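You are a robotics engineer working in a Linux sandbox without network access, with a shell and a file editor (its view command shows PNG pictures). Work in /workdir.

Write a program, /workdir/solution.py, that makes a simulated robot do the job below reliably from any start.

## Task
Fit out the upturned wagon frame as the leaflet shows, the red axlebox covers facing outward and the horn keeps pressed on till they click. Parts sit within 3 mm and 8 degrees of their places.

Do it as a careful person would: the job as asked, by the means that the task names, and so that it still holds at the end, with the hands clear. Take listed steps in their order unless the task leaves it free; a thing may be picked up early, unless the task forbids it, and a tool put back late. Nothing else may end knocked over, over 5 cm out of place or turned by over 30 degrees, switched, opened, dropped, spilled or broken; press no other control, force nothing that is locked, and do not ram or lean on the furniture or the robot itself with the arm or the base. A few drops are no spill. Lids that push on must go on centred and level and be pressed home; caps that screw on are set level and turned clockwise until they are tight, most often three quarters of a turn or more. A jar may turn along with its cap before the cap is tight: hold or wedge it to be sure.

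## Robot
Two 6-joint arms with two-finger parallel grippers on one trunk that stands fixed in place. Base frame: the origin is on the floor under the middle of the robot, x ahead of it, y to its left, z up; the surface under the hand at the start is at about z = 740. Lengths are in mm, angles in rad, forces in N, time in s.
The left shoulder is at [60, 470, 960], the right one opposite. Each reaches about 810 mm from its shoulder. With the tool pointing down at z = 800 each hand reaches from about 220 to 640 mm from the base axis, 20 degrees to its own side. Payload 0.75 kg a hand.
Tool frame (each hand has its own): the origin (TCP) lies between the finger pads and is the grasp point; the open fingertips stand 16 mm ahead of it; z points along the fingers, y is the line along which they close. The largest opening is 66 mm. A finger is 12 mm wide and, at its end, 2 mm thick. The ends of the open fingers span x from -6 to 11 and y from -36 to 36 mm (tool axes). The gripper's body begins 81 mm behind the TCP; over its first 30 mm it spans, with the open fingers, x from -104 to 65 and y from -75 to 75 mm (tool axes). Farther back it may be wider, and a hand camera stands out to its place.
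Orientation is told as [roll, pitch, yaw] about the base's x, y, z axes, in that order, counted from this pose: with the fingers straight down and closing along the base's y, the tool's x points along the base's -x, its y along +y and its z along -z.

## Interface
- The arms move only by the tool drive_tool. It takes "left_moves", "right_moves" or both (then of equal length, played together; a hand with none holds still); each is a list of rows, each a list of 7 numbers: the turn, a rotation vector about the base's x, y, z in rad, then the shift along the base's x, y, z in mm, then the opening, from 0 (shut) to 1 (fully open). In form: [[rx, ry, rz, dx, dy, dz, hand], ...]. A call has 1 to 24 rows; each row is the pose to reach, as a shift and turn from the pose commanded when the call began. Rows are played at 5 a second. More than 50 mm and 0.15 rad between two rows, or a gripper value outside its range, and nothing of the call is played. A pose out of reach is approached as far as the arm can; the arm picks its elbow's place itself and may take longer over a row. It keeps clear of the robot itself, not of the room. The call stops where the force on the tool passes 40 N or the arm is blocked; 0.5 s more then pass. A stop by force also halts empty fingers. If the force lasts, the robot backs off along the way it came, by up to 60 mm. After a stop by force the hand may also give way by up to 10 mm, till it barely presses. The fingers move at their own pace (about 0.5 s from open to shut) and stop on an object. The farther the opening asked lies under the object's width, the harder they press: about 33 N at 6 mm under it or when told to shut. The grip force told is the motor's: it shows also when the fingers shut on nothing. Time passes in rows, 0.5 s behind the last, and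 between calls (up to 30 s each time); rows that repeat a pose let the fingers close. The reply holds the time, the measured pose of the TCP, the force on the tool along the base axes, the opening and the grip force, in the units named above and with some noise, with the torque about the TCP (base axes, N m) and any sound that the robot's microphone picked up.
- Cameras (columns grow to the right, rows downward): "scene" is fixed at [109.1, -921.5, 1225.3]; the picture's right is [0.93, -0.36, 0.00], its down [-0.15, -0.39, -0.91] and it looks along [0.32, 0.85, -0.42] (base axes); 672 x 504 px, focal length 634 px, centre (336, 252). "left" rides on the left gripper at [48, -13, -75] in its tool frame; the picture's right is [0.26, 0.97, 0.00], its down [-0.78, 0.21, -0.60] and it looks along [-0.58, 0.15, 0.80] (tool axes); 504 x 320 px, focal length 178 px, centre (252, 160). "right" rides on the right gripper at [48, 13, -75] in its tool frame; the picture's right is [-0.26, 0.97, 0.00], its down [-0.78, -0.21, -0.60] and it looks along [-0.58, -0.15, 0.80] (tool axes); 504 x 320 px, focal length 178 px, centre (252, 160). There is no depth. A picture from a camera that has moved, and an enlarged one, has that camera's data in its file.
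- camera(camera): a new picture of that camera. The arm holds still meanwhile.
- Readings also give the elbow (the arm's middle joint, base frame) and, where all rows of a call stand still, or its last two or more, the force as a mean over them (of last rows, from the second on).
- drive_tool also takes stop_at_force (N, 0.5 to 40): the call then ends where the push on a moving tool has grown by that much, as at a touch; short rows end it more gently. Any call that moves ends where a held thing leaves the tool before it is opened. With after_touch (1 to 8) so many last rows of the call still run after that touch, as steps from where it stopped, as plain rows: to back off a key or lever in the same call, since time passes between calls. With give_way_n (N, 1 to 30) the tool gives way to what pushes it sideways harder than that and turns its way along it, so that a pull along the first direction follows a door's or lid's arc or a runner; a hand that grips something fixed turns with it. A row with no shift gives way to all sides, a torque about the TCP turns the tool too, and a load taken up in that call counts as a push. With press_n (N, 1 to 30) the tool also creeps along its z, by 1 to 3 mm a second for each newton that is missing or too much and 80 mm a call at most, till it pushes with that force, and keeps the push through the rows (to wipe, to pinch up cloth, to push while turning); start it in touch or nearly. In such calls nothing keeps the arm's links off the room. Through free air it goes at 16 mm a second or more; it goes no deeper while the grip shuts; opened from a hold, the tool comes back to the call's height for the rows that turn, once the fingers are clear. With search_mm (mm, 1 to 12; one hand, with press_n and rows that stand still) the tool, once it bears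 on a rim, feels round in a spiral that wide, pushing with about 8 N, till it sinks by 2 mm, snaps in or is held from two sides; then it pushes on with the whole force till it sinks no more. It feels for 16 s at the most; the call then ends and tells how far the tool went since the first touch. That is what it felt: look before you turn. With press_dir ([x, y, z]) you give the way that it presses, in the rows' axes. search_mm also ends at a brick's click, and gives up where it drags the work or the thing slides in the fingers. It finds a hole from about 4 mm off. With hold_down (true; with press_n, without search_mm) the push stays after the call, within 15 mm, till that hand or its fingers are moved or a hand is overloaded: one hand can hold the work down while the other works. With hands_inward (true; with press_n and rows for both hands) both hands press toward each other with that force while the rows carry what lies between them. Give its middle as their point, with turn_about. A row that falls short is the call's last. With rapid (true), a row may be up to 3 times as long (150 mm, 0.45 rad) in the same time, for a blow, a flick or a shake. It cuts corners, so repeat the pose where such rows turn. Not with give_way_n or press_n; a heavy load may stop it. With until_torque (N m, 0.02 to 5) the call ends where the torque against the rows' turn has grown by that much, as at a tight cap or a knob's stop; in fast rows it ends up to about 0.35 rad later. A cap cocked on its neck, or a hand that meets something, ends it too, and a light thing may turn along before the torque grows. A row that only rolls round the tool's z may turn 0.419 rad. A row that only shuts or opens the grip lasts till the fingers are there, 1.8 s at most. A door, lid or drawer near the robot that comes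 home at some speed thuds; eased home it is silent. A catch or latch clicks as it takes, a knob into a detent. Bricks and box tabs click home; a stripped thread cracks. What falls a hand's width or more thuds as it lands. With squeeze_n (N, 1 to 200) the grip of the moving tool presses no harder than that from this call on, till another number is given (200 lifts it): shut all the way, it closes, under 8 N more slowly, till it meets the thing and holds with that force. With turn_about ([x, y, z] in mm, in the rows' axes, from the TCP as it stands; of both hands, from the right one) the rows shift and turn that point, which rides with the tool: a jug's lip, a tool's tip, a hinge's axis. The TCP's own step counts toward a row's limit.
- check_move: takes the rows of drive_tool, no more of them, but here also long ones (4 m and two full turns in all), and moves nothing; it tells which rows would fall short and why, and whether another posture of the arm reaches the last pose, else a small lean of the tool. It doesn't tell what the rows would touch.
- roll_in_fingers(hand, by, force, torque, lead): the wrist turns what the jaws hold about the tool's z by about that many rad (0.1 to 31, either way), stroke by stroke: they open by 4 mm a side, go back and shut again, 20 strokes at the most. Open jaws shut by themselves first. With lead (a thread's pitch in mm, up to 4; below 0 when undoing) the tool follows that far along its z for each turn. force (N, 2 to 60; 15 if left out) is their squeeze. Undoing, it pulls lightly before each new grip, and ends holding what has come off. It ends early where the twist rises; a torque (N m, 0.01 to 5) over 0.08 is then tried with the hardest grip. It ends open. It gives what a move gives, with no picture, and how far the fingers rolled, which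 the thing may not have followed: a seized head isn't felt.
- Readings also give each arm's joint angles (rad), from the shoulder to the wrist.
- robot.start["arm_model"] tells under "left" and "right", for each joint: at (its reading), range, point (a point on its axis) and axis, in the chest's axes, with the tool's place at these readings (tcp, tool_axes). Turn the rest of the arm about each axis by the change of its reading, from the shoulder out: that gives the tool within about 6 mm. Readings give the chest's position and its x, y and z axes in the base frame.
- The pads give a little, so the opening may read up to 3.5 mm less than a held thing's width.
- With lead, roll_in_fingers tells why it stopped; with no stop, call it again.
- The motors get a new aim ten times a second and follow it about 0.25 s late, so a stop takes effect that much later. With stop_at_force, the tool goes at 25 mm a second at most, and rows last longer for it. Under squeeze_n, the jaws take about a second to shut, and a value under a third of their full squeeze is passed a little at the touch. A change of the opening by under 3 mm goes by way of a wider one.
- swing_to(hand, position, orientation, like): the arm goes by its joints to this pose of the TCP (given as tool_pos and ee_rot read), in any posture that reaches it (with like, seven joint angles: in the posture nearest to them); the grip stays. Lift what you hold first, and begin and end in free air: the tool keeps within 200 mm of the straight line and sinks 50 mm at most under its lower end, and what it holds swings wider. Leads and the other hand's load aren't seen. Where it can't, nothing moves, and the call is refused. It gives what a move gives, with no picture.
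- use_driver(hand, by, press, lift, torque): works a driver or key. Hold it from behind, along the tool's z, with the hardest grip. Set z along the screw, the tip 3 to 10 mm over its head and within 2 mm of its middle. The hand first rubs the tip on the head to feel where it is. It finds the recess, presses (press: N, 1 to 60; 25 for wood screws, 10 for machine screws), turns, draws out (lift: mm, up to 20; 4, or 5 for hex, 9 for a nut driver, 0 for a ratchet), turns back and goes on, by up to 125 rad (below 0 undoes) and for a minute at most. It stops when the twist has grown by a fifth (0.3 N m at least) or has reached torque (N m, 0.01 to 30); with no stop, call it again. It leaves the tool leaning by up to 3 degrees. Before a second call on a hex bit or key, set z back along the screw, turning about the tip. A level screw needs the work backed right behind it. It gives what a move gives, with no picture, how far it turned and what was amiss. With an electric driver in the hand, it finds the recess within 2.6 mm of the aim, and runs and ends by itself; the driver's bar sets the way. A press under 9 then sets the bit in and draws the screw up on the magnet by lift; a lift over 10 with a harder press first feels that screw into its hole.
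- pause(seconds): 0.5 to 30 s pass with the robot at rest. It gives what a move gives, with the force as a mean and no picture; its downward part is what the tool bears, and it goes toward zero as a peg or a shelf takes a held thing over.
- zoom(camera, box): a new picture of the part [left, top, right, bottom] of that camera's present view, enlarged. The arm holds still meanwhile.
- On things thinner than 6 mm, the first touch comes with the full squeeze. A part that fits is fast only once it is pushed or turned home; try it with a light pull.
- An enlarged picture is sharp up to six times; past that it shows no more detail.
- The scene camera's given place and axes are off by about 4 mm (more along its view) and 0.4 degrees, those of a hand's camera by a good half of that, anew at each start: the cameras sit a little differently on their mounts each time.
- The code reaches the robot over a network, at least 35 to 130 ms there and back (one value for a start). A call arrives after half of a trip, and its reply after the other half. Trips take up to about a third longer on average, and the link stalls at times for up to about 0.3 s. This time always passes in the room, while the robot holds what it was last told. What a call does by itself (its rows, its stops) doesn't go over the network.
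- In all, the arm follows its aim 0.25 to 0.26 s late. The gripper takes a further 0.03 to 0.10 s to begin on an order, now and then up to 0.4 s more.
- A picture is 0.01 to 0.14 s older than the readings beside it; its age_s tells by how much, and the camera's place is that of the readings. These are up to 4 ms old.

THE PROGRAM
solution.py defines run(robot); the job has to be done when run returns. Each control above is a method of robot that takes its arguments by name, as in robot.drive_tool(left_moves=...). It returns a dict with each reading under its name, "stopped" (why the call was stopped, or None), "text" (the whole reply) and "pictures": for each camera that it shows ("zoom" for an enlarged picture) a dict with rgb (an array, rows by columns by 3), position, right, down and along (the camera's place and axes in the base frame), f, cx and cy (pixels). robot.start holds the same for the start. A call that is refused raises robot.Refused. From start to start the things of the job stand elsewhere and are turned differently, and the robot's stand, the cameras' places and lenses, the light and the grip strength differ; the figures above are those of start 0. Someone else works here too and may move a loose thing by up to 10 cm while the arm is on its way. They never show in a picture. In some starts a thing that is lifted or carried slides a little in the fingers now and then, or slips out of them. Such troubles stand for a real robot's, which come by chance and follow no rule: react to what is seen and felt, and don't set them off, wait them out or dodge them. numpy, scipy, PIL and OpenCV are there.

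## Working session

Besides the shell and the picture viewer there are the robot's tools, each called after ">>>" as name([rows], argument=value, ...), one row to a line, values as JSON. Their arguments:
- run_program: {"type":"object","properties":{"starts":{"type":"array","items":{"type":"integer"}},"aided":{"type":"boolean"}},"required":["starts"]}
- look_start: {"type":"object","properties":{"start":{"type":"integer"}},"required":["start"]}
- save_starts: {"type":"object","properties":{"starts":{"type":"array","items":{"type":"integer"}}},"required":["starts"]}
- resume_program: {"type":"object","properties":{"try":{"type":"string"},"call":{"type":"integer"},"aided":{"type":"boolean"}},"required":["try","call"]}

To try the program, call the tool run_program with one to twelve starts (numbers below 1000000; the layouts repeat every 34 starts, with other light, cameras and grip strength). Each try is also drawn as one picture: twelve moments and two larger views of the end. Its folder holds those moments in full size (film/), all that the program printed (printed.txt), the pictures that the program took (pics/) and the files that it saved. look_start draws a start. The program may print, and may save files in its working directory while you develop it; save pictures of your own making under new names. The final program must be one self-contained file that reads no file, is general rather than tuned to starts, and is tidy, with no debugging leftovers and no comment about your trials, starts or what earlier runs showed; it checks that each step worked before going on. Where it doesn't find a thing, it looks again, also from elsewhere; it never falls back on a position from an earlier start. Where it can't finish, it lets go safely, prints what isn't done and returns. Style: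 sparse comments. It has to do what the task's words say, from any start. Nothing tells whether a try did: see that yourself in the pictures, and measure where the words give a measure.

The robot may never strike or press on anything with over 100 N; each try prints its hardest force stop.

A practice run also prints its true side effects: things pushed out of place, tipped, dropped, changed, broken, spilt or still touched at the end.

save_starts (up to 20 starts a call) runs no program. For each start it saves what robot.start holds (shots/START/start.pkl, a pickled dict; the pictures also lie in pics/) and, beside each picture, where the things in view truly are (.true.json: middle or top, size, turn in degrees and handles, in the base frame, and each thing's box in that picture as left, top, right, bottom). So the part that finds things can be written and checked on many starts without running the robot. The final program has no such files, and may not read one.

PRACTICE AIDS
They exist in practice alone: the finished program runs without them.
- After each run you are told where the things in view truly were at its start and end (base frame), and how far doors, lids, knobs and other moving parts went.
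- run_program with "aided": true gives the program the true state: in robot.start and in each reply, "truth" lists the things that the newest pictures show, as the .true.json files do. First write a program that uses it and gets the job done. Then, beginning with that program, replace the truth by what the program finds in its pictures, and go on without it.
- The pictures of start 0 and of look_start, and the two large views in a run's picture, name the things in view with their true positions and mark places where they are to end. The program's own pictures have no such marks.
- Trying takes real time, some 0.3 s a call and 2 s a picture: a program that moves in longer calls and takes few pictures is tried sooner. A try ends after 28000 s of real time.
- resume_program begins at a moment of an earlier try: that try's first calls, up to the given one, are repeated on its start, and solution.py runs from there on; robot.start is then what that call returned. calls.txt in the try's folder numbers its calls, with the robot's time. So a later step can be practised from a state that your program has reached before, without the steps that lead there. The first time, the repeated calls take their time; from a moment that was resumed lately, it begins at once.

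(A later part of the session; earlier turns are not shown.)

```bash
cd /workdir && cat src/a_geom.py src/b_parts.py
```

```text
import copy
import itertools
from collections import Counter
from contextlib import suppress
from functools import cache, cached_property, lru_cache

import cv2
import numpy as np
from scipy import ndimage
from scipy.optimize import least_squares, nnls
from scipy.spatial import ConvexHull
from scipy.spatial.transform import Rotation

# ---------------------------------------------------------------- poses

X, Y, Z = np.eye(3)
DEG = np.pi / 180
norm = np.linalg.norm
RANDOM = np.random.default_rng(0)


def unit(v):
    return v / np.maximum(norm(v, axis=-1, keepdims=True), 1e-12)


def rot(vector):
    return cv2.Rodrigues(np.asarray(vector, float))[0]


def rotvec(R):
    return Rotation.from_matrix(R).as_rotvec()


def pose(p=(0, 0, 0), R=np.eye(3)):
    T = np.eye(4)
    T[:3, :3], T[:3, 3] = R, p
    return T


def inv(T):
    return pose(-T[:3, :3].T @ T[:3, 3], T[:3, :3].T)


def at(T, points):
    return np.asarray(points, float) @ T[:3, :3].T + T[:3, 3]


def shifted(T, by):
    return pose(T[:3, 3] + by, T[:3, :3])


def moved(T, step):
    """T shifted by step[:3] and turned about its own origin by step[3:]."""
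    return pose(T[:3, 3] + step[:3], rot(step[3:]) @ T[:3, :3])


def step_to(A, B):
    return np.r_[B[:3, 3] - A[:3, 3], rotvec(B[:3, :3] @ A[:3, :3].T)]


def wrap(a):
    return (a + np.pi) % (2 * np.pi) - np.pi


def heading(v):
    return np.arctan2(v[1], v[0])


def angle(a, b):
    return np.arccos(np.clip(unit(a) @ unit(b), -1, 1))


# ---------------------------------------------------------------- shapes

def box(x, y, z):
    return np.array(list(itertools.product(x, y, z)), float)


def circle(r, z, n=32):
    a = np.arange(n) * 2 * np.pi / n
    return np.c_[r * np.cos(a), r * np.sin(a), np.full(n, z)]


def lathe(*profile, n=32):
    return np.vstack([circle(r, z, n) for r, z in profile])


def crossing(low, high, eye, rays):
    """The indices of the rays that pass through a box."""
    rays = np.where(np.abs(rays) < 1e-9, 1e-9, rays)
    a, b = (low - eye) / rays, (high - eye) / rays
    return np.flatnonzero(np.minimum(a, b).max(1) <= np.maximum(a, b).min(1))


class Solid:
    """The convex hull of some points."""

    def __init__(self, points, paint):
        hull = ConvexHull(points)
        self.paint = paint
        self.corners = points[hull.vertices]
        self.low, self.high = points.min(0), points.max(0)
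        self.planes = hull.equations[np.unique(np.round(hull.equations, 4) + 0.0, axis=0, return_index=True)[1]]
        self.faces = points[hull.simplices]
        self.edges = []
        for i, (corners, neighbours) in enumerate(zip(hull.simplices, hull.neighbors)):
            for k, j in enumerate(neighbours):
                n1, n2 = hull.equations[[i, j], :3]
                if i < j and n1 @ n2 < 0.99999:
                    self.edges.append((*points[np.delete(corners, k)], n1, n2))

    def distance(self, points):
        return (points @ self.planes[:, :3].T + self.planes[:, 3]).max(1)

    def entry(self, eye, rays, grow=0.0):
        """Where along each ray the solid begins, in ray lengths; inf for a miss."""
        out = np.full(len(rays), np.inf)
        near = crossing(self.low - grow, self.high + grow, eye, rays)
        if len(near):
            speed = rays[near] @ self.planes[:, :3].T
            speed[np.abs(speed) < 1e-9] = 1e-9
            t = (grow - self.planes[:, 3] - self.planes[:, :3] @ eye) / speed
            first = np.where(speed < 0, t, -np.inf).max(1)
            last = np.where(speed > 0, t, np.inf).min(1)
            out[near] = np.where((first < last) & (last > 0), first, np.inf)
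        return out


class Shape:
    """Convex solids, with points along all edges that a camera may see."""

    def __init__(self, solids, loops=(), spacing=0.5):
        self.solids = [Solid(np.asarray(points, float), paint) for points, paint in solids]
        self.corners = np.vstack([s.corners for s in self.solids])
        self.hull = self.corners[ConvexHull(self.corners).vertices]
        self.low, self.high = self.hull.min(0), self.hull.max(0)
        self.bounds = box(*zip(self.low, self.high))
        edges = [(*e, k) for k, s in enumerate(self.solids) for e in s.edges]
        edges += [(a, b, n, n, -1) for loop, n in loops for a, b in zip(loop, np.roll(loop, 1, 0))]
        a, b, n1, n2, owner = (np.array(column) for column in zip(*edges))
        count = np.ceil(norm(b - a, axis=1) / spacing).astype(int)
        e = np.repeat(np.arange(len(a)), count)
        part = np.concatenate([(np.arange(n) + 0.5) / n for n in count])
        P, along = a[e] + (b - a)[e] * part[:, None], unit(b - a)[e]
        keep = (owner[e] < 0) | ~self._seams(P, along, n1[e], n2[e], owner[e])
        e = e[keep]
        self.P, self.along, self.n1, self.n2, self.owner = P[keep], along[keep], n1[e], n2[e], owner[e]
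        self.length = (norm(b - a, axis=1) / count)[e]
        self.round = ((self.n1 * self.n2).sum(1) > 0.94) & (self.owner >= 0)
        self.rank = np.arange(len(e)) * 0.618034 % 1

    def _seams(self, P, along, n1, n2, owner):
        """Edge points that are buried, or where a face runs on flush in the same paint."""
        seam = np.zeros(len(P), bool)
        paints = np.array([s.paint for s in self.solids])[owner]
        for k, solid in enumerate(self.solids):
            near = np.flatnonzero((owner != k) & ((P > solid.low - 0.1) & (P < solid.high + 0.1)).all(1))
            seam[near] |= solid.distance(P[near] + 0.02 * unit(n1[near] + n2[near])) < 0
            for n, other in ((n1[near], n2[near]), (n2[near], n1[near])):
                on = np.cross(n, along[near])
                beyond = P[near] + 0.05 * on * np.sign((on * other).sum(1))[:, None]
                flush = (solid.distance(beyond - 0.01 * n) < 0) & (solid.distance(beyond + 0.01 * n) > 0)
                seam[near] |= flush & (paints[near] == solid.paint)
        return seam

    def subset(self, which):
        """Some of the solids, as an obstacle."""
        other = copy.copy(self)
        other.solids = self.solids[which]
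        return other

    def outline(self, eye):
        """Edge points turned toward the eye: indices and places."""
        to_eye = eye - self.P
        f1, f2 = (to_eye * self.n1).sum(1) > 0, (to_eye * self.n2).sum(1) > 0
        i = np.flatnonzero(np.where(self.round, f1 != f2, f1 | f2))
        return i, self.P[i]

    def hides(self, eye, points, grow=-0.03):
        hidden = np.zeros(len(points), bool)
        near = crossing(self.low - grow, self.high + grow, eye, points - eye)
        if len(near):
            rays = points[near] - eye
            first = np.min([solid.entry(eye, rays, grow) for solid in self.solids], 0)
            hidden[near] = first < 1 - 0.1 / norm(rays, axis=1)
        return hidden

    def skin(self, spacing):
        """Points all over the surface."""
        points = [self.corners]
        for a, b, c in np.vstack([solid.faces for solid in self.solids]):
            n = int(1.5 * max(norm(b - a), norm(c - a), norm(c - b)) / spacing) + 1
            i, j = np.triu_indices(n + 1)
            points.append(a + np.outer(i / n, b - a) + np.outer((j - i) / n, c - a))
        points = np.vstack(points)
        return points[np.unique(np.round(points / spacing), axis=0, return_index=True)[1]]

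    def distance(self, points, reach=30.0):
        out = np.full(len(points), float(reach))
        for solid in self.solids:
            gap = norm(np.maximum(0, np.maximum(solid.low - points, points - solid.high)), axis=1)
            near = np.flatnonzero(gap < np.maximum(out, 1e-6))
            if len(near):
                d = solid.distance(points[near])
                out[near] = np.minimum(out[near], np.where(gap[near] > 0, np.maximum(d, gap[near]), d))
        return out
# ---------------------------------------------------------------- the kit and the gripper, in mm

SIGNS = list(itertools.product((1, -1), repeat=2))
ORDER = ("buffer", "cylinder", "spring", "axlebox", "wheelset", "keep")
AXLE, SIDE, END = 65.0, 66.0, 125.0


def frame_shape():
    solids = [(box((-END, END), (-78, 78), (0, 6)), "wood"), (lathe((20.4, 6), (20.4, 15)), "grey")]
    loops = [(circle(16.4, 15.01), Z)]
    for s in (1, -1):
        solids += [(box((s * 113, s * END), (-78, 78), (6, 34)), "red"),
                   (box((-113, 113), (s * 59, s * 73), (6, 22)), "grey"),
                   (box((s * 24, s * 30), (-59, 59), (6, 15)), "grey"),
                   (box((s * END, s * 142), (-2, 2), (8, 22)), "black")]
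    for s, t in SIGNS:
        seat = np.array([s * AXLE, t * SIDE, 0])
        solids.append((lathe((3.7, 22), (3.7, 28.8), (2.5, 30), n=20) + seat, "steel"))
        loops += [(circle(r, 0)[:, [2, 0, 1]] + [s * (END + 0.05), t * 44, 20], s * X) for r in (5.7, 9.2)]
        for k in (1, -1):
            horn = [box((k * 10.4, k * 18), (-2, 2), (22, 65.5)), box((k * 11.6, k * 16.8), (-0.8, 0.8), (68,))]
            stay = [box((k * 18, k * 36.1), (-1.55, 1.55), (22,)), box((k * 18,), (-1.55, 1.55), (52,))]
            solids += [(np.vstack(horn) + seat, "grey"), (np.vstack(stay) + seat, "grey")]
    return Shape(solids, loops, spacing=1.0)


def axlebox_shape():
    solids = [(box((-3.35, 3.35), (-8, 8), (-10, -1.2)), "bronze"),
              (box((-5.55, 5.55), (6.2, 8), (-1.2, 10)), "bronze"),
              (lathe((6.4, 8), (6.4, 9.6), (5.7, 10.6))[:, [0, 2, 1]] + Z, "red")]
    for s in (1, -1):
        cheek = [box((s * 3.35, s * 10), (-8, 8), (-10, 6.4)), box((s * 5.55, s * 10), (-8, 8), (10,))]
        solids.append((np.vstack(cheek), "bronze"))
    for s, t in SIGNS:
        lip = [box((s * 10, s * 13.5), (t * 2.45, t * 8), (-7.5, 10)), box((s * 10, s * 13.5), (t * 3.9, t * 8), (-10,))]
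        solids.append((np.vstack(lip), "bronze"))
    return Shape(solids)


def wheelset_shape():
    solids, loops = [(lathe((6, -41.7), (6, 41.7)), "steel")], []
    for s in (1, -1):
        solids += [(lathe((31.3, s * 41.7), (31.3, s * 43.2), n=64), "steel"),
                   (lathe((29.2, s * 43.2), (28.4, s * 50.4), n=64), "wheel"),
                   (lathe((6, s * 50.4), (6, s * 56.4)), "steel"),
                   (lathe((2.9, s * 56.4), (2.9, s * 70.8), n=20), "steel")]
        loops += [(circle(24.8, s * 41.69, 64), -s * Z), (circle(24.8, s * 50.41, 64), s * Z)]
    return Shape(solids, loops, spacing=1.0)


def finger_shape(side):
    def section(x, y, z):
        return box(x, np.array(y) * side, (z,))

    tip, neck = section((-1.6, 8.46), (0, 1.46), 16), section((-21.25, 18.82), (5.5, 26.1), -38)
    bulge = [section((-24, 27), (6, 28), -43), section((-29, 30), (7, 29), -52), section((-25, 25), (8, 29), -63)]
    return Shape([(np.vstack([tip, neck]), "black"), (np.vstack([neck, *bulge]), "black"),
                  (box((-22, 22), (8 * side, 29 * side), (-80, -63)), "black")], spacing=0.7)


FRAME = frame_shape()
FLOOR, IRONWORK = FRAME.subset(slice(1)), FRAME.subset(slice(1, None))
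SHAPES = {
    "buffer": Shape([(lathe((2.7, -27.5), (4, -26.2), (4, -12)), "steel"), (lathe((12, -12), (12, -10)), "black"),
                     (lathe((8.25, -10), (7.6, 10)), "black"), (lathe((5, 10), (5, 17.4)), "steel"),
                     (lathe((12, 17.4), (12, 19.5)), "steel")]),
    "cylinder": Shape([(lathe((14.5, -16), (15.85, -14.6), (15.85, 8), n=48), "black"),
                       (lathe((15.85, 8), (17.4, 11.2), n=48), "black"),
                       (lathe((14.95, 11.2), (14, 14.2), (2.35, 18)), "black"), (lathe((2.35, 18), (2.35, 25.9), n=20), "steel")],
                      [(circle(15, 11.21), Z)]),
    "spring": Shape([(lathe((5.2, -8.8), (5.7, -8), (5.7, 8), (5.2, 8.8), n=24), "blue")]),
    "axlebox": axlebox_shape(),
    "wheelset": wheelset_shape(),
    "keep": Shape([(box((-22, 22), (-6, 6), (-6, 6)), "black")]
                  + [(lathe((3.1, 6), (3.1, 7.2), (2.4, 8.1), n=6) + s * 14.4 * X, "steel") for s in (1, -1)],
                  [(box((-19.9, 19.9), (-3.65, 3.65), (-6.01,))[[0, 1, 3, 2]], -Z)]),
}
BOARD = Shape([(box((-150, 150), (-110, 110), (0, 10)), "wood")], spacing=2.0)
BOARD_TOP = Shape([(box((-148.5, 148.5), (-108.5, 108.5), (9.9, 10)), "wood")], spacing=20.0)
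PEGS = Shape([(lathe((4.5, 10), (4.5, 18), n=8) + [x, 74.5, 0], "wood") for x in (55, -3.5, -62, -120.5)], spacing=4.0)
LEAFLET = Shape([(np.vstack([box((0, 230), (-212, 212), (0,)), box((147,), (-212, 212), (267,))]), "white")], spacing=20.0)
FINGERS = {side: finger_shape(side) for side in (1, -1)}
PALM = Shape([(box((-33, 33), (-76, 76), (-110, -79)), "black"), (box((-40, 26), (-28, 28), (-215, -110)), "black"),
              (box((33, 66), (-27, 27), (-98, -72)), "black"), (box((-114, -40), (-23, 23), (-150, -100)), "black")],
             spacing=4.0)


def places(kind):
    """Where the parts of a kind end, in the frame's axes."""
    if kind == "buffer":
        return [pose((s * (END + 12), t * 44, 20), rot(s * 90 * DEG * Y)) for s, t in SIGNS]
    if kind == "cylinder":
        return [pose((0, 0, 22))]
    if kind == "wheelset":
        return [pose((s * AXLE, 0, 51.7), rot(90 * DEG * X)) for s in (1, -1)]
    height = {"spring": 31, "axlebox": 50, "keep": 67}[kind]
    return [pose((s * AXLE, t * SIDE, height), rot((t < 0) * np.pi * Z)) for s, t in SIGNS]


def way_in(kind, place):
    return -place[:3, 2] if kind == "buffer" else -Z


PLACES = {kind: places(kind) for kind in SHAPES}
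ENTRY = {"spring": 9, "cylinder": 9, "axlebox": 28, "wheelset": 19, "keep": 7, "buffer": 15.5}
HOVER = {"spring": 64, "cylinder": 25, "axlebox": 44, "wheelset": 36, "keep": 23, "buffer": 33}
PUSH = {"spring": 8, "cylinder": 10, "axlebox": 11, "wheelset": 10, "keep": 18, "buffer": 5}  # N
SLIDE = {"spring": 5, "cylinder": 5, "axlebox": 12, "wheelset": 6, "keep": 1.5, "buffer": 2}  # goes home alone from there


def fingers_at(T, width):
    return [(shape, T @ pose(side * width / 2 * Y)) for side, shape in FINGERS.items()]


FINGER_SKINS = {side: np.vstack([fine[fine[:, 2] > -12], coarse[coarse[:, 2] <= -12]])
                for side, shape in FINGERS.items() for fine, coarse in [(shape.skin(2.5), shape.skin(5))]}
PALM_SKIN = PALM.skin(12)
SKINS = {kind: shape.skin(5) for kind, shape in SHAPES.items()}


def finger_skin(width):
    return np.vstack([skin + side * width / 2 * Y for side, skin in FINGER_SKINS.items()])
```

```bash
cd /workdir && cat src/d_arm.py src/g_bench.py
```

```text
# ---------------------------------------------------------------- arms

DOWN = np.diag([-1.0, 1.0, -1.0])
OPEN = 66.0
TRUNK = 215.0


class Trouble(Exception):
    """A step did not work out; the scene has to be looked at anew."""


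def about_z(a):
    c, s = np.cos(a), np.sin(a)
    return np.array([[c, -s, 0], [s, c, 0], [0, 0, 1]])


def about_y(a):
    c, s = np.cos(a), np.sin(a)
    return np.array([[c, 0, s], [0, 1, 0], [-s, 0, c]])


def trunk_room(poses):
    """How far the hand stays from the robot's body in each pose."""
    corners = PALM.hull @ poses[:, :3, :3].transpose(0, 2, 1) + poses[:, None, :3, 3]
    return np.maximum(corners[..., 0] - 172, corners[..., 2] - 915).min(1)


class Arm:
    """One arm. Poses are true ones: the readings corrected by the joints' offsets."""

    LOW = np.array([-2.9, -1.7, 0.0, -2.0, 0.3, -2.9])
    HIGH = np.array([2.9, 1.17, 3.0, 2.0, 2.1, 2.9])
    STIFFNESS = np.array([90, 220, 190, 25, 50, 10]) * 1e3  # N mm / rad

    def __init__(self, robot, name):
        self.robot, self.name = robot, name
        self.side = 1 if name == "left" else -1
        model = robot.start["arm_model"][name]
        joints = np.array([model["point"][i] for i in (1, 3, 5)] + [model["tcp"]])
        self.shoulder = joints[0] + np.round(robot.start["chest position"])
        self.upper, self.fore, self.hand = norm(np.diff(joints, axis=0), axis=1)
        self.stretch = self.upper + self.fore - 20  # beyond this, friction shows as a force that stops the arm
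        self.crank = model["at"][3] - angle(joints[1] - joints[0], joints[2] - joints[1])
        self.offsets = np.zeros(6)
        self.opening = OPEN
        self.gains = np.ones(3)
        self.load, self.clicks = None, 0
        self.note(robot.start)
        self.aim = self.q.copy()
        self.synced = False
        self.lens = robot.start["pictures"][name]
        self.mount = self.told_mount = inv(self.T) @ camera_pose(self.lens)
        self.told_shift = np.zeros(3)

    def forward(self, q):
        R = about_z(q[0])
        p = self.shoulder + R @ about_y(q[1] + self.crank)[:, 2] * self.upper
        R = R @ about_y(q[1] + q[2])
        p = p + R[:, 2] * self.fore
        R = R @ about_z(q[3]) @ about_y(q[4]) @ about_z(q[5])
        return pose(p + R[:, 2] * self.hand, R)

    def wrist(self, T):
        return T[:3, 3] - T[:3, 2] * self.hand - self.shoulder

    def joints(self, T):
        w = self.wrist(T)
        bend = np.arccos(np.clip((w @ w - self.upper ** 2 - self.fore ** 2) / (2 * self.upper * self.fore), -1, 1))
        lift = (np.arctan2(norm(w[:2]), w[2])
                - np.arctan2(self.fore * np.sin(bend), self.upper + self.fore * np.cos(bend)))
        M = (about_z(heading(w)) @ about_y(lift + bend)).T @ T[:3, :3]
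        return np.array([heading(w), lift - self.crank, bend + self.crank,
                         heading(M[:, 2]), np.arccos(np.clip(M[2, 2], -1, 1)), np.arctan2(M[2, 1], -M[2, 0])])

    def reaches(self, T, spare=0.0):
        wrist = self.wrist(T)
        if norm(wrist) > self.stretch - spare:
            return False
        if wrist[0] + self.shoulder[0] < TRUNK or trunk_room(T[None])[0] < 10:
            return False
        q = self.joints(T) - self.offsets
        margin = spare * np.array([0, 0.003, 0, 0.01, 0.005, 0.01])
        return bool(((q > self.LOW + margin) & (q < self.HIGH - margin)).all())

    def strain(self, poses):
        """How awkward each of many poses is."""
        wrists = poses[:, :3, 3] - poses[:, :3, 2] * self.hand - self.shoulder
        stretch, tilt = norm(wrists, axis=1), np.arccos(np.clip(-poses[:, 2, 2], -1, 1))
        spare, slope = self.stretch - stretch, np.arccos(wrists[:, 2] / stretch)
        upper, fore = (np.arccos(np.clip((stretch ** 2 + a ** 2 - b ** 2) / (2 * a * stretch), -1, 1))
                       for a, b in ((self.upper, self.fore), (self.fore, self.upper)))
        forearms = unit(wrists * [1, 1, 0]) * np.sin(slope + fore)[:, None] + np.outer(np.cos(slope + fore), Z)
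        bent = np.arccos(np.clip((forearms * poses[:, :3, 2]).sum(1), -1, 1)) - self.offsets[4]
        cost = (np.maximum(70 - spare, 0) / 40) ** 2 + (np.maximum(300 - stretch, 0) / 80) ** 2 + (tilt / (40 * DEG)) ** 2
        room = np.minimum(trunk_room(poses) - 10, wrists[:, 0] + self.shoulder[0] - TRUNK)
        cost += (np.maximum(25 - room, 0) / 20) ** 2 + (np.maximum(25 - spare, 0) / 12) ** 2
        within = (slope - upper - self.crank - self.offsets[1] < self.HIGH[1] - 0.01) & (bent > self.LOW[4] + 0.02)
        return np.where(within & (spare > 2) & (room > 0) & (tilt < 62 * DEG), cost, np.inf)

    def drawn_in(self, T):
        """The pose, shifted toward the shoulder if it lies too far out."""
        w = self.wrist(T)
        limit = np.sqrt(max((self.stretch - 12) ** 2 - w[2] ** 2, 1))
        return shifted(T, -unit(w * [1, 1, 0]) * max(norm(w[:2]) - limit, 0))

    @property
    def T(self):
        return self.forward(self.q + self.offsets)

    def note(self, reply):
        R = Rotation.from_euler("xyz", reply[self.name + "_ee_rot"]).as_matrix() @ DOWN
        self.q = self.joints(pose(reply[self.name + "_tool_pos"], R))
        self.width = reply[self.name + "_gripper_width"]
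        self.force = np.array(reply[self.name + "_ft_force"])
        self.clicks += "snap" in reply.get("heard", "")
        self.reply = reply

    def lead(self, q, way):
        """What to add to the joints' aims for the arm's weight and for friction along the way they turn."""
        elbow = self.upper * np.sin(q[1] + self.crank)
        wrist = self.fore * np.sin(q[1] + q[2])
        tool = self.hand * (about_y(q[1] + q[2]) @ about_z(q[3]) @ about_y(q[4]))[0, 2]
        sag = 1e-5 * np.array([0, 4.3 * elbow + 3.9 * wrist + 1.3 * tool, 2.6 * wrist + tool, 0, 0, 0])
        if self.load and self.load.kind == "wheelset":
            sag += 1e-5 * np.array([0, 1.35 * (elbow + wrist + tool), 1.7 * (wrist + tool), 0, 0, 0])
        friction = 0.53 * np.abs(sag) + [0.002, 0.005, 0.005, 0.003, 0.003, 0.002]
        return way * friction - sag

    def play(self, aims, **options):
        """Sends the joints through these aims."""
        if not self.synced:
            self.sync()
        queue = []
        for p, q in zip([self.aim] + aims, aims):
            step = step_to(self.forward(p), self.forward(q))
            queue += list(np.linspace(p, q, 2 + int(max(norm(step[:3]) / 42, norm(step[3:]) / 0.13, *abs(q - p) / 0.15)))[1:])
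        while queue:
            batch, queue = queue[:24], queue[24:]
            steps = [step_to(self.forward(self.aim), self.forward(q)) for q in batch]
            rows = [[*s[3:].tolist(), *s[:3].tolist(), float(self.opening / OPEN)] for s in steps]
            self.note(self.robot.drive_tool(**{self.name + "_moves": rows}, **options))
            self.aim = batch[-1]
            if self.reply["stopped"] or any("out of reach" in key for key in self.reply):
                self.synced = False
                raise Trouble(f"{self.name} arm: {self.reply['stopped'] or 'out of reach'}")

    def sync(self):
        """Makes the commanded pose a known one, as it is not after a stop."""
        self.aim = self.q + self.lead(self.q, 0)
        T = self.forward(self.aim)
        turn = Rotation.from_matrix(T[:3, :3] @ DOWN).as_euler("xyz")
        try:
            self.note(self.robot.swing_to(hand=self.name, position=T[:3, 3].tolist(), orientation=turn.tolist()))
            self.synced = True
        except self.robot.Refused:
            self.aim = self.q.copy()

    def path(self, start, goal, mm=20.0, degrees=5.0):
        """Joint angles along a straight line; the last joint turns the way its limits allow."""
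        first, last = self.joints(start)[5], self.joints(goal)[5]
        a, b = start[:3, 2], goal[:3, 2]
        step = np.r_[goal[:3, 3] - start[:3, 3], unit(np.cross(a, b)) * angle(a, b)]
        roll = last - first - wrap(heading(self.wrist(goal)) - heading(self.wrist(start)))
        n = int(max(norm(step[:3]) / mm, np.hypot(angle(a, b), roll) / (degrees * DEG))) + 1
        path = np.array([[*self.joints(moved(start, step * t))[:5], first + (last - first) * t] for t in np.linspace(0, 1, n + 1)])
        if abs(path[:, 3]).max() > max(2, *abs(path[[0, -1], 3])):  # the wrist would flip
            path = np.linspace(path[0], path[-1], n + 1)
        return list(path[1:] - self.offsets)

    def follow(self, path, **options):
        self.play([q + self.lead(q, np.clip((q - p) / 0.001, -1, 1)) for p, q in zip([self.q] + path, path)], **options)

    def line(self, goal, mm=20.0, degrees=5.0, **options):
        self.follow(self.path(self.T, goal, mm, degrees), **options)

    def nudge(self, shift, mm=4.0):
        """Shifts the commanded pose. Any turn of it would scatter the tool by a millimetre."""
        start, n = self.forward(self.aim), int(norm(shift) / mm) + 1
        self.play([self.joints(shifted(start, shift * (i + 1) / n)) for i in range(n)])

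    def softness(self, way):
        """How far the waist (rad) and the tool (mm) give way to a newton."""
        lever = np.cross(self.T[:3, 3] - self.shoulder, way)[2]
        return lever / 9e4, 0.6 + lever ** 2 / 9e4

    def shove(self, way, newtons):
        """Pushes harder on what holds the tool back, without pushing sideways."""
        aim = self.joints(shifted(self.forward(self.aim), 0.6 * newtons * way))
        aim[0] += newtons * self.softness(way)[0]
        self.play([(self.aim + aim) / 2, aim])

    def haul(self, tools, bear):
        """Drags something heavy along these poses, bearing so many newtons of it. The joints' aims lead by what
        the pull bends them; else a push would wedge the hand onto the table."""
        pull, path = bear * Z, [self.joints(T) - self.offsets for T in tools + tools[-1:] * 7]
        for i in range(0, len(path), 3):
            levers = np.array([(self.forward(self.q + 1e-4 * e) - self.forward(self.q))[:3, 3] for e in np.eye(6)]) * 1e4
            gives = levers / self.STIFFNESS[:, None]
            lag = (tools[np.clip(i - 1, 0, len(tools) - 1)] - self.T)[:2, 3]
            pull[:2] += 0.7 * np.linalg.solve((levers.T @ gives)[:2, :2], lag)
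            pull[:2] *= min(1, 28 / norm(pull[:2]))
            self.play([q + self.lead(q, np.clip((q - self.q) / 0.005, -1, 1)) + gives @ pull for q in path[i:i + 3]])
            trace("haul", pull, (tools[min(i + 2, len(tools) - 1)] - self.T)[:3, 3], self.force)
        self.follow([self.q] * 2)

    def rock(self):
        """Sways shoulder and elbow through their friction, so that a load that has caught can find its way."""
        middle = self.lead(self.q, 0)
        sway = 2 * (middle - self.lead(self.q, np.sign(self.aim - self.q - middle)))
        self.play([self.aim + sway * [0, *corner, 0, 0, 0] for corner in ((1, 0), (1, 1), (0, 1), (0, 0)) for _ in range(4)])

    def course(self, goal, way):
        """The directions in which the three big joints carry the tool as it goes this way, and the slant
        that keeps all three of them turning."""
        q = self.joints(goal)
        levers = unit(np.array([self.wrist(self.forward(q + 1e-4 * e)) - self.wrist(goal) for e in np.eye(6)[:3]])).T
        shares = np.linalg.solve(levers, way)
        levers *= np.where(shares > [0.02, -0.1, -0.1], 1, -1)
        slanted = levers @ np.maximum(abs(shares), (0.16, 0.45, 0.45))
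        return levers, slanted / (slanted @ way) - way

    def creep(self, goal, way, gain=0.7, most=15.0):
        """A step toward the goal in which no joint turns back against its friction. Gives its length along the way."""
        levers, miss = self.course(goal, way)[0], (goal - self.T)[:3, 3]
        wanted = way * np.clip(miss @ way, 0, most) + np.clip(gain * (miss - way * (miss @ way)), -3.5, 3.5)
        step = levers @ nnls(levers, wanted)[0]
        self.nudge(step)
        return step @ way

    def glide(self, goal, way, length, within):
        """Comes in on the goal with the play of all joints taken up, and anew if it ends farther beside it than so."""
        def station(left):
            return shifted(goal, -way * left - slant * min(0.85 * left, 4.5 + 0.7 * max(left + 14 - length, 0)))

        slant, trim = self.course(goal, way)[1], np.zeros(3)
        for _ in range(3):
            gate, start, path = self.joints(shifted(station(length), trim)), self.T, []
            turning = np.clip((self.joints(shifted(station(length), trim + way + slant)) - gate) / 0.0002, -1, 1)
            run_up = gate - turning * [0.006, 0.014, 0.022, 0.004, 0.02, 0]
            if (goal - start)[:3, 3] @ way < length - 22:
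                start = shifted(goal, (10 - length) * way)
                path = self.path(self.T, start, 8)
            self.follow(path + self.path(start, self.forward(run_up)) + list(np.linspace(run_up, gate, 5)[1:] - self.offsets))
            trim = np.clip(trim + (station(length) - self.T)[:3, 3], -12, 12)
            for left in (46, 39, 30, 21, 14, 9, 5, 2, 0):
                if left < length - 2:
                    before = self.T
                    if self.creep(station(left), way, 0.75) - (self.T - before)[:3, 3] @ way > 7:
                        raise Trouble(f"something holds the {self.name} hand back")
            trace("glided", (self.T - goal)[:3, 3] @ about_z(heading(self.wrist(goal))), trim @ about_z(heading(self.wrist(goal))), norm(self.wrist(goal)))
            if norm(np.cross((self.T - goal)[:3, 3], way)) < within:
                break

    def jaws(self, opening, rows=2, **options):
        self.opening = min(opening, OPEN)
        if not self.synced:
            self.sync()
        self.play([self.aim] * rows, **options)

    def rest(self, seconds=0.5):
        self.note(self.robot.pause(seconds=seconds))
        return self.forward(self.q)

    def camera(self, T=None):
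        """The hand camera's geometry with the tool at T."""
        return View(self.lens, (self.T if T is None else T) @ self.mount)

    def look(self, pixel=None, zoom=1.0):
        """A picture, enlarged about the pixel if one is given."""
        if pixel is None:
            picture = self.robot.camera(camera=self.name)["pictures"][self.name]
        else:
            size = np.array(self.lens["rgb"].shape[1::-1])
            half = size / zoom / 2
            middle = np.clip(pixel, half, size - half)
            corners = np.round(np.r_[middle - half, middle + half]).astype(int)
            picture = self.robot.zoom(camera=self.name, box=corners.tolist())["pictures"]["zoom"]
        view = self.view(picture)
        self.q = view.q
        return view

    def view(self, picture):
        q = self.joints(shifted(camera_pose(picture), -self.told_shift) @ inv(self.told_mount))
        T = self.forward(q + self.offsets)
        view = View(picture, T @ self.mount, fingers_at(T, self.width), self.gains)
        view.q = q
        return view

    def look_at(self, point, span):
        """A picture that shows about span mm around the point."""
        camera = self.camera()
        depth = (point - camera.eye) @ camera.T[:3, 2]
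        zoom = camera.size[1] / camera.f * depth ** 2 / norm(point - camera.eye) / span
        return self.look(camera.project(point), np.clip(zoom, 1, 6))
# ---------------------------------------------------------------- what is known of the bench

class Part:
    def __init__(self, kind, T):
        self.kind, self.T, self.shape = kind, T, SHAPES[kind]
        self.bias = 0.0  # how much higher than it stands the nearest arm sees it
        self.stays = False  # it can't be taken out of the frame's way

    @property
    def middle(self):
        return self.T[:3, 3]


class Bench:
    def __init__(self):
        self.frame = self.leaflet = self.outline = None
        self.boards = {}
        self.parts = []
        self.stalls = []  # where wheelsets have stood on a board; there is no room for them elsewhere
        self.fitted = set()
        self.hints = []  # kinds and last poses of parts that have to be looked at again

    def wagon(self, frame=None):
        frame = self.frame if frame is None else frame
        if frame is None:
            return []
        return [(FRAME, frame)] + [(SHAPES[kind], frame @ PLACES[kind][i]) for kind, i in self.fitted]

    def wooden(self):
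        return [(BOARD, T) for T in self.boards.values()] + [(FLOOR, self.frame)]

    def known(self):
        """All that is no ground for a part to lie on."""
        return [(IRONWORK, self.frame), *self.wagon()[1:], *self.loose(), (LEAFLET, self.leaflet)]

    def fixtures(self):
        pegs = [(PEGS, self.boards["right"])] if "right" in self.boards else []
        return [(BOARD, T) for T in self.boards.values()] + pegs + ([] if self.leaflet is None else [(LEAFLET, self.leaflet)])

    def loose(self, without=None):
        return [(part.shape, part.T) for part in self.parts if part is not without]

    def things(self, without=None):
        return self.wagon() + self.fixtures() + self.loose(without)

    def off_boards(self, points):
        """The distance from the nearest board, below 0 on one."""
        gaps = [(abs(at(inv(T), points)[..., :2]) - BOARD.high[:2]).max(-1) for T in self.boards.values()]
        return np.min(gaps + [np.full(points.shape[:-1], 500.0)], 0)

    def room(self, points):
        """How much room the boards and the leaflet leave."""
        sheet = at(inv(self.leaflet), points)
        return np.minimum(self.off_boards(points), np.maximum(-sheet[..., 0], abs(sheet[..., 1]) - 212) - 20)

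    def height(self, points):
        return TABLE + np.where(self.off_boards(points) < 0, BOARD.high[2], 6.0 * self.on_frame(points))

    def on_frame(self, points):
        return (abs(at(inv(self.frame), points)[..., :2]) < (END, 78)).all(-1)

    def carries(self, part):
        return self.on_frame(at(part.T, part.shape.hull)).any()

    def move_frame(self, T):
        """Notes the frame's new pose; what lies on it has gone along."""
        T = on_table(*T[:2, 3], heading(T[:, 0] * (T[:, 0] @ self.frame[:, 0])))
        for part in filter(self.carries, self.parts):
            part.T = T @ inv(self.frame) @ part.T
        self.frame = T

    def inside(self, points):
        """The distance from the table's edge."""
        return -(points[..., :2] @ self.outline[:, :2].T + self.outline[:, 2]).max(-1)

    def add(self, kind, T):
        part = Part(kind, T)
        points = at(T, SKINS[kind])
        ground = np.where(self.off_boards(points) < -1.5, self.height(points), TABLE)
        gap = (points[:, 2] - ground).min()
        if abs(gap) < 4.5:
            part.T, part.bias = shifted(T, -gap * Z), gap
        if kind == "wheelset" and self.off_boards(part.middle) < 0:
            self.stalls.append(part.T)
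        self.parts.append(part)
        return part

    def missing(self, kind):
        known = [k for k, _ in self.fitted] + [part.kind for part in self.parts]
        return len(PLACES[kind]) - known.count(kind)


def clearance(points, things, reach=20.0):
    least = reach
    low, high = points.min(0) - reach, points.max(0) + reach
    for shape, T in things:
        corners = at(T, shape.bounds)
        first, last = corners.min(0), corners.max(0)
        if (first < high).all() and (last > low).all():
            near = points[((points > first - reach) & (points < last + reach)).all(1)]
            if len(near):
                least = min(least, shape.distance(at(inv(T), near), max(least, 0.1)).min())
    return least


def gap(points, things, reach=20.0):
    """The clearance from things and from the table."""
    return min(clearance(points, things, reach), points[:, 2].min() - TABLE)
```

```bash
cd /workdir && cat src/j_handler.py
```

```text
# ---------------------------------------------------------------- handling parts

def sits(kind, T, place, mm=2.8, degrees=7):
    miss = step_to(T, matched(kind, T, place))
    return norm(miss[:3]) < mm and norm(miss[3:]) < degrees * DEG


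def at_rest(kind, place):
    """The pose that a part takes in its place: a buffer droops in its hole."""
    out = place[:3, 2]
    return moved(place, np.r_[1.2 * out - 1.5 * Z, 4.5 * DEG * np.cross(Z, out)]) if kind == "buffer" else place


def filling(place, load, T):
    """The tool's pose, turned least from T, that puts its load in the place."""
    return matched(load.kind, T @ load.T, place) @ inv(load.T)


class Handler(Scout):
    """Picks parts up, fits them and sets them down."""

    def reach_for(self, arm, goal, way):
        arm.glide(shifted(goal, -14 * way), way, 10, 1.5)
        for left in (7, 2.5, 0.2):
            arm.creep(shifted(goal, -left * way), way)

    def pick(self, plan):
        arm, part, bench = plan.arm, plan.part, self.bench
        away = unit(Z - plan.pick.T[:3, 1] * plan.pick.T[2, 1])
        self.go(arm, shifted(plan.pick.T, 32 * away + part.bias * Z), OPEN)
        view = arm.look_at(part.middle, SPANS[part.kind])
        found = refit(part.kind, shifted(part.T, part.bias * Z), [view], bench.wagon() + bench.loose(part), belief((2, 2, 0.5), 1))
        trace("before pick", part.kind, found.score, step_to(part.T, found.T)[:3], part.bias)
        bench.parts.remove(part)
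        bench.hints.append((part.kind, part.T))
        if found.score < 0.45 or norm(found.T[:3, 3] - part.middle) > 6:
            raise Trouble(f"the {part.kind} has been moved")
        arm.jaws(plan.pick.opening)
        goal = shifted(plan.pick.T, found.T[:3, 3] - part.middle)
        self.reach_for(arm, goal, -away)
        trace("at pick", step_to(goal, arm.T)[:3], step_to(goal, arm.T)[3:] / DEG)
        off = (goal - arm.T)[:3, 3] @ arm.T[:3, :3] * [1, 0, 1]
        arm.jaws(0, 3)
        trace("width", arm.width, plan.grip.width, arm.reply[arm.name + "_gripper_force"])
        lying = inv(plan.pick.T) @ part.T
        across = np.ptp(at(lying, part.shape.hull)[:, 1])
        askew = part.kind not in ROUND and across > plan.grip.width + 2 and arm.width > plan.grip.width + 0.8
        if not plan.grip.width - 5 < arm.width < (across if askew else plan.grip.width) + 4:
            raise Trouble(f"the fingers missed the {part.kind}")
        arm.load = Part(part.kind, shifted(lying if askew else inv(plan.grip.T), off))
        self.lift(arm)
        if arm.width < plan.grip.width - 5:
            raise Trouble(f"the {part.kind} has slipped")
        bench.hints.pop()
        self.check_load(arm)
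        if askew:
            raise Trouble(f"the {part.kind} sits askew in the fingers")

    def lift(self, arm, height=40):
        """Raises the hand; a buffer that sticks in its hole is drawn out first."""
        if arm.load and arm.load.kind == "buffer":
            T = arm.T @ arm.load.T
            for place in self.bench.frame @ PLACES["buffer"]:
                if norm((T - place)[:3, 3]) < 20 and angle(T[:3, 2], place[:3, 2]) < 25 * DEG:
                    self.press(arm, shifted(arm.T, 24 * place[:3, 2]), place[:3, 2], 14)
                    if norm((arm.T @ arm.load.T - place)[:3, 3]) < ENTRY["buffer"] - 2:
                        self.bench.parts.append(Part("buffer", arm.T @ arm.load.T))
                        self.let_go(arm, arm.width + 10)
                        raise Trouble("a buffer sticks in its hole")
        goal = shifted(arm.T, height * Z)
        arm.line(goal if arm.reaches(goal) else arm.drawn_in(goal), 10)

    def let_go(self, arm, opening):
        arm.jaws(opening)
        arm.load = None
        self.lift(arm, 45)

    def check_load(self, arm, view=None):
        """Measures how the part sits in the fingers."""
        load = arm.load
        view = view or arm.look_at(at(arm.T, load.middle), SPANS[load.kind])
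        T = arm.T @ load.T
        found = refit(load.kind, T, [view], self.bench.wagon(), belief((1.5, 0.4, 1), (1.5, 4, 1.5), arm.T[:3, :3]))
        trace("in hand", found.score, *split(step_to(load.T, inv(arm.T) @ found.T)))
        if found.score > 0.4:
            load.T = inv(arm.T) @ found.T
        return found.score > 0.4

    def check_frame(self, arm, views, more=()):
        """The frame as this arm sees it now."""
        bench = self.bench
        blockers = [(*thing, 0.5) for thing in [*bench.wagon()[1:], *bench.loose(), *more]]
        blockers += [(arm.load.shape, arm.T @ arm.load.T, 1.5)] if arm.load else []
        prior = belief((4, 4, 1.5), (0.3, 0.3, 2))
        best = Fit(bench.frame)
        for start in [bench.frame, *scatter(np.array([bench.frame] * 10), (5, 5, 0), (0, 0, 1.5))]:
            found = fit(FRAME, start, views[:1], blockers, prior, (8, 5, 3), gap=5)
            found = fit(FRAME, found.T, views, blockers, prior, (4, 2), anchor=start, gap=5)
            best = max(best, found, key=lambda f: f.score)
            if best.score > 0.66:
                break
        trace("frame", best.score, *split(step_to(bench.frame, best.T)))
        if best.score < 0.55:
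            raise Trouble("the frame has been moved")
        bench.move_frame(best.T)
        return best.T

    def find_frame(self, arm):
        """Looks for the frame from above, near where it was and then farther around."""
        bench = self.bench
        for distance, turn, mm in ((260, 0, 15), (360, 40, 70), (400, -30, 150)):
            self.face(arm, bench.frame[:3, 3] + 30 * Z, distance, turn * arm.side, 15)
            found = spot_frame([arm.look()], scatter(np.array([bench.frame] * 40 * mm), (mm, mm, 0), (0, 0, 4 + mm / 5)))
            trace("find frame", found.score, found.count, step_to(bench.frame, found.T)[:3], step_to(bench.frame, found.T)[3:] / DEG)
            if found.score > 0.55 and found.count > 300:
                return bench.move_frame(found.T)
        raise Trouble("the wagon frame is not to be seen")

    def aim(self, arm, place, in_sight=False):
        """Takes new pictures of the load and of a place on the frame. Gives the place's pose."""
        held = at(arm.T, arm.load.middle)
        toward = at(self.bench.frame, place[:3, 3]) - held
        views = [arm.look(), arm.look_at(held + unit(toward) * min(norm(toward) / 2, 12), SPANS[arm.load.kind] + 15)]
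        frame = self.check_frame(arm, views)
        if not self.check_load(arm, views[1]) and in_sight:
            raise Trouble(f"the {arm.load.kind} is not seen in the fingers")
        return frame @ place

    def line_up(self, arm, place, planned, way):
        """Brings the load to the mouth of its place. Gives the tool's final pose."""
        load, mouth = arm.load, ENTRY[arm.load.kind] + 2
        target = self.aim(arm, place, True)
        for attempt in range(5):
            arm.glide(shifted(filling(target, load, planned), -mouth * way), way, HOVER[load.kind] - mouth, 0.9 + 0.15 * attempt)
            target = self.aim(arm, place)
            goal = filling(target, load, arm.T)
            miss = step_to(arm.T @ load.T, goal @ load.T)
            trace("lined up", miss[:3] @ self.bench.frame[:3, :3], miss[3:] @ self.bench.frame[:3, :3] / DEG)
            if norm(np.cross(miss[:3], way)) < 1.1 + 0.15 * attempt and norm(miss[3:]) < (2.5 + 0.5 * attempt) * DEG:
                return goal
        raise Trouble(f"the {load.kind} can't be lined up")

    def press(self, arm, goal, way, most, at_end=3.0):
        """Creeps on till the tool is past the goal or is held back by so many newtons. Tells whether something clicked."""
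        start = left = (goal - arm.T)[:3, 3] @ way
        softness, sent, lag, clicks = arm.softness(way)[1], 0, 0, arm.clicks
        while arm.clicks == clicks and left > -0.5 * at_end and lag < softness * (most if left > 1.2 else at_end):
            if lag > 2.5:
                more = min(3, 4 / softness)
                arm.shove(way, more)
                sent += more * softness
                if left > 2 and most > 4:
                    arm.rock()
                    goal = shifted(arm.T, way * ((goal - arm.T)[:3, 3] @ way))
            else:
                sent += max(arm.creep(shifted(goal, at_end * way), way, 0.5, 3), 0.5)
            left = (goal - arm.T)[:3, 3] @ way
            sent = max(sent, start - left)
            lag = sent - start + left
            trace("press", (arm.T - goal)[:3, 3] @ self.bench.frame[:3, :3], lag / softness, -arm.force @ way, arm.reply.get("heard", ""))
        if lag > 3:
            arm.shove(way, (1 - lag) / softness)
        return arm.clicks > clicks

    def insert(self, arm, place, stand):
        kind = arm.load.kind
        way = way_in(kind, self.bench.frame @ place)
        self.go(arm, shifted(stand.T, -HOVER[kind] * way + 10 * (1 + way[2]) * Z))
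        for _ in range(4):
            goal = self.line_up(arm, place, stand.T, way)
            if self.press(arm, goal, way, PUSH[kind], PUSH[kind] if kind == "keep" else 3):
                break
            left = (self.aim(arm, place) - arm.T @ arm.load.T)[:3, 3]
            trace("seated", left @ self.bench.frame[:3, :3])
            if left @ way < SLIDE[kind]:
                break
            arm.line(shifted(arm.T, (left @ way - ENTRY[kind] - 10) * way), 4)
        else:
            raise Trouble(f"the {kind} doesn't go in")
        self.let_go(arm, stand.opening)

    def set_down(self, arm, stand):
        load = arm.load
        self.go(arm, shifted(stand.T, 30 * Z))
        height = 6 if self.check_load(arm) else 22
        goal = filling(stand.place, load, stand.T)
        arm.glide(shifted(goal, height * Z), -Z, 20, 5)
        self.press(arm, goal, -Z, 4, 4)
        self.bench.hints.append((load.kind, arm.T @ load.T))
        self.let_go(arm, stand.opening)

    def push_home(self, index):
        """Pushes on a buffer's head with the fingertips, if they can get there."""
        bench, options = self.bench, []
        place = bench.frame @ PLACES["buffer"][index]
        way = way_in("buffer", place)
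        tools = (shifted(place, -12 * way) @ SYMMETRIES["buffer"][::2, None] @ TOUCHES).reshape(-1, 4, 4)
        for arm in self.arms:
            costs = arm.strain(tools) + 4 * np.maximum(0.35 - tools[:, :3, 2] @ way, 0)
            options.append((best_stand(arm, tools, costs, np.ones(len(tools)), bench.things(), 15, -15 * way), arm))
        stand, arm = min(options, key=lambda option: option[0].cost)
        trace("push home", index, stand.cost, arm.name)
        if stand.T is None:
            return None
        touch = inv(bench.frame) @ shifted(stand.T, 12 * way)
        self.go(arm, shifted(stand.T, 30 * Z), 4)
        goal = self.check_frame(arm, [arm.look()]) @ touch
        arm.glide(shifted(goal, -7 * way), way, 8, 4)
        self.press(arm, goal, way, 4)
        arm.line(shifted(arm.T, -12 * way), 4)
        self.lift(arm)
        arm.jaws(OPEN)
        return arm

    def fetch(self, part):
        """Pinches whatever of a far part the fingertips just reach, and draws it nearer. Tells whether they did reach it."""
        def tool(tip, tilt):
            R = about_z(heading(out)) @ about_y(-tilt * DEG) @ DOWN
            return pose(tip + 5 * np.sin(tilt * DEG) * Z - R @ TIP, R)

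        bench, arm = self.bench, self.nearest(part.middle)
        out, points = unit((part.middle - arm.shoulder) * [1, 1, 0]), at(part.T, SKINS[part.kind])
        depths, lowest = (points - part.middle) @ out, bench.height(part.middle) + part.bias + 1.5
        for depth, tilt in itertools.product(np.arange(5, depths.min() + 1, -2), range(24, 54, 2)):
            tip = points[depths < depth].mean(0)
            tip += out * (depth - (tip - part.middle) @ out) + (lowest - tip[2]) * Z
            goal = tool(tip, tilt)
            if arm.reaches(goal, -10) and gap(at(goal, PALM_SKIN), bench.things(part)) > 4:
                break
        else:
            return False
        trace("fetch", part.kind, part.middle, depth, tilt, arm.joints(goal) - arm.offsets)
        self.go(arm, tool(tip - 40 * out + 45 * Z, tilt - 12), 2 * abs((points - tip)[depths < depth + 8] @ goal[:3, 1]).max() + 14)
        arm.line(tool(tip - 8 * out + 10 * Z, tilt - 1), 6, 1.5)
        self.press(arm, goal, unit(out - Z), 3)
        trace("at fetch", step_to(goal, arm.T)[:3], step_to(goal, arm.T)[3:] / DEG, arm.force)
        bench.parts.remove(part)
        bench.hints.append((part.kind, part.T))
        arm.jaws(0, 3)
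        held = inv(arm.T) @ part.T
        arm.line(tool(tip - 60 * out + 4 * Z, tilt - 9), 6, 1.5)
        if arm.width > 4:
            bench.hints[-1] = part.kind, arm.T @ held
        arm.jaws(arm.width + 16)
        arm.line(tool(tip - 80 * out + 50 * Z, tilt - 18), 10)
        return True

    def tow_stand(self, end, path):
        grips, options = TOW_GRIPS[end], []
        for arm in self.arms:
            costs = np.max([arm.strain(frame @ grips) for frame in path], 0) + RANDOM.uniform(0, self.whim / 2, len(grips))
            rolls = np.array([[arm.joints(frame @ grip)[5] for frame in path[[0, -1]]] for grip in grips])
            costs[(abs(rolls).max(1) > 2.7) | (np.ptp(rolls, axis=1) > 2.5)] = np.inf
            options.append((best_stand(arm, path[0] @ grips, costs, np.full(len(grips), 20), self.bench.things(), 25), arm))
        return min(options, key=lambda option: option[0].cost)

    def tow(self, end, path):
        """Draws the frame along by a headstock."""
        bench, (stand, arm) = self.bench, self.tow_stand(end, path)
        if stand.T is None:
            raise Trouble("the frame can't be gripped")
        grip = inv(path[0]) @ stand.T
        self.go(arm, shifted(stand.T, 42 * Z), stand.opening)
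        frame = self.check_frame(arm, [arm.look()])
        arm.glide(shifted(frame @ grip, 20 * Z), -Z, 16, 3)
        for left in (10, 3, 0):
            arm.creep(shifted(frame @ grip, left * Z), -Z)
        arm.jaws(0, 3)
        if not 9 < arm.width < 16:
            raise Trouble("the fingers missed the frame")
        tools = [shifted(T @ grip, (frame @ grip - stand.T)[:3, 3]) for T in path[1:]]
        weight = 14 + sum(3.6 if kind == "wheelset" else 0.5 for kind, _ in bench.fitted)  # N
        outward = unit((tools[-1] - arm.T)[:2, 3]) @ unit(arm.wrist(arm.T)[:2])
        arm.haul(tools, weight * (0.22 + 0.15 * outward) + RANDOM.uniform(-0.5, 0.5) * self.whim)
        bench.move_frame(path[-1])
        self.let_go(arm, stand.opening)
        self.find_frame(arm)
```

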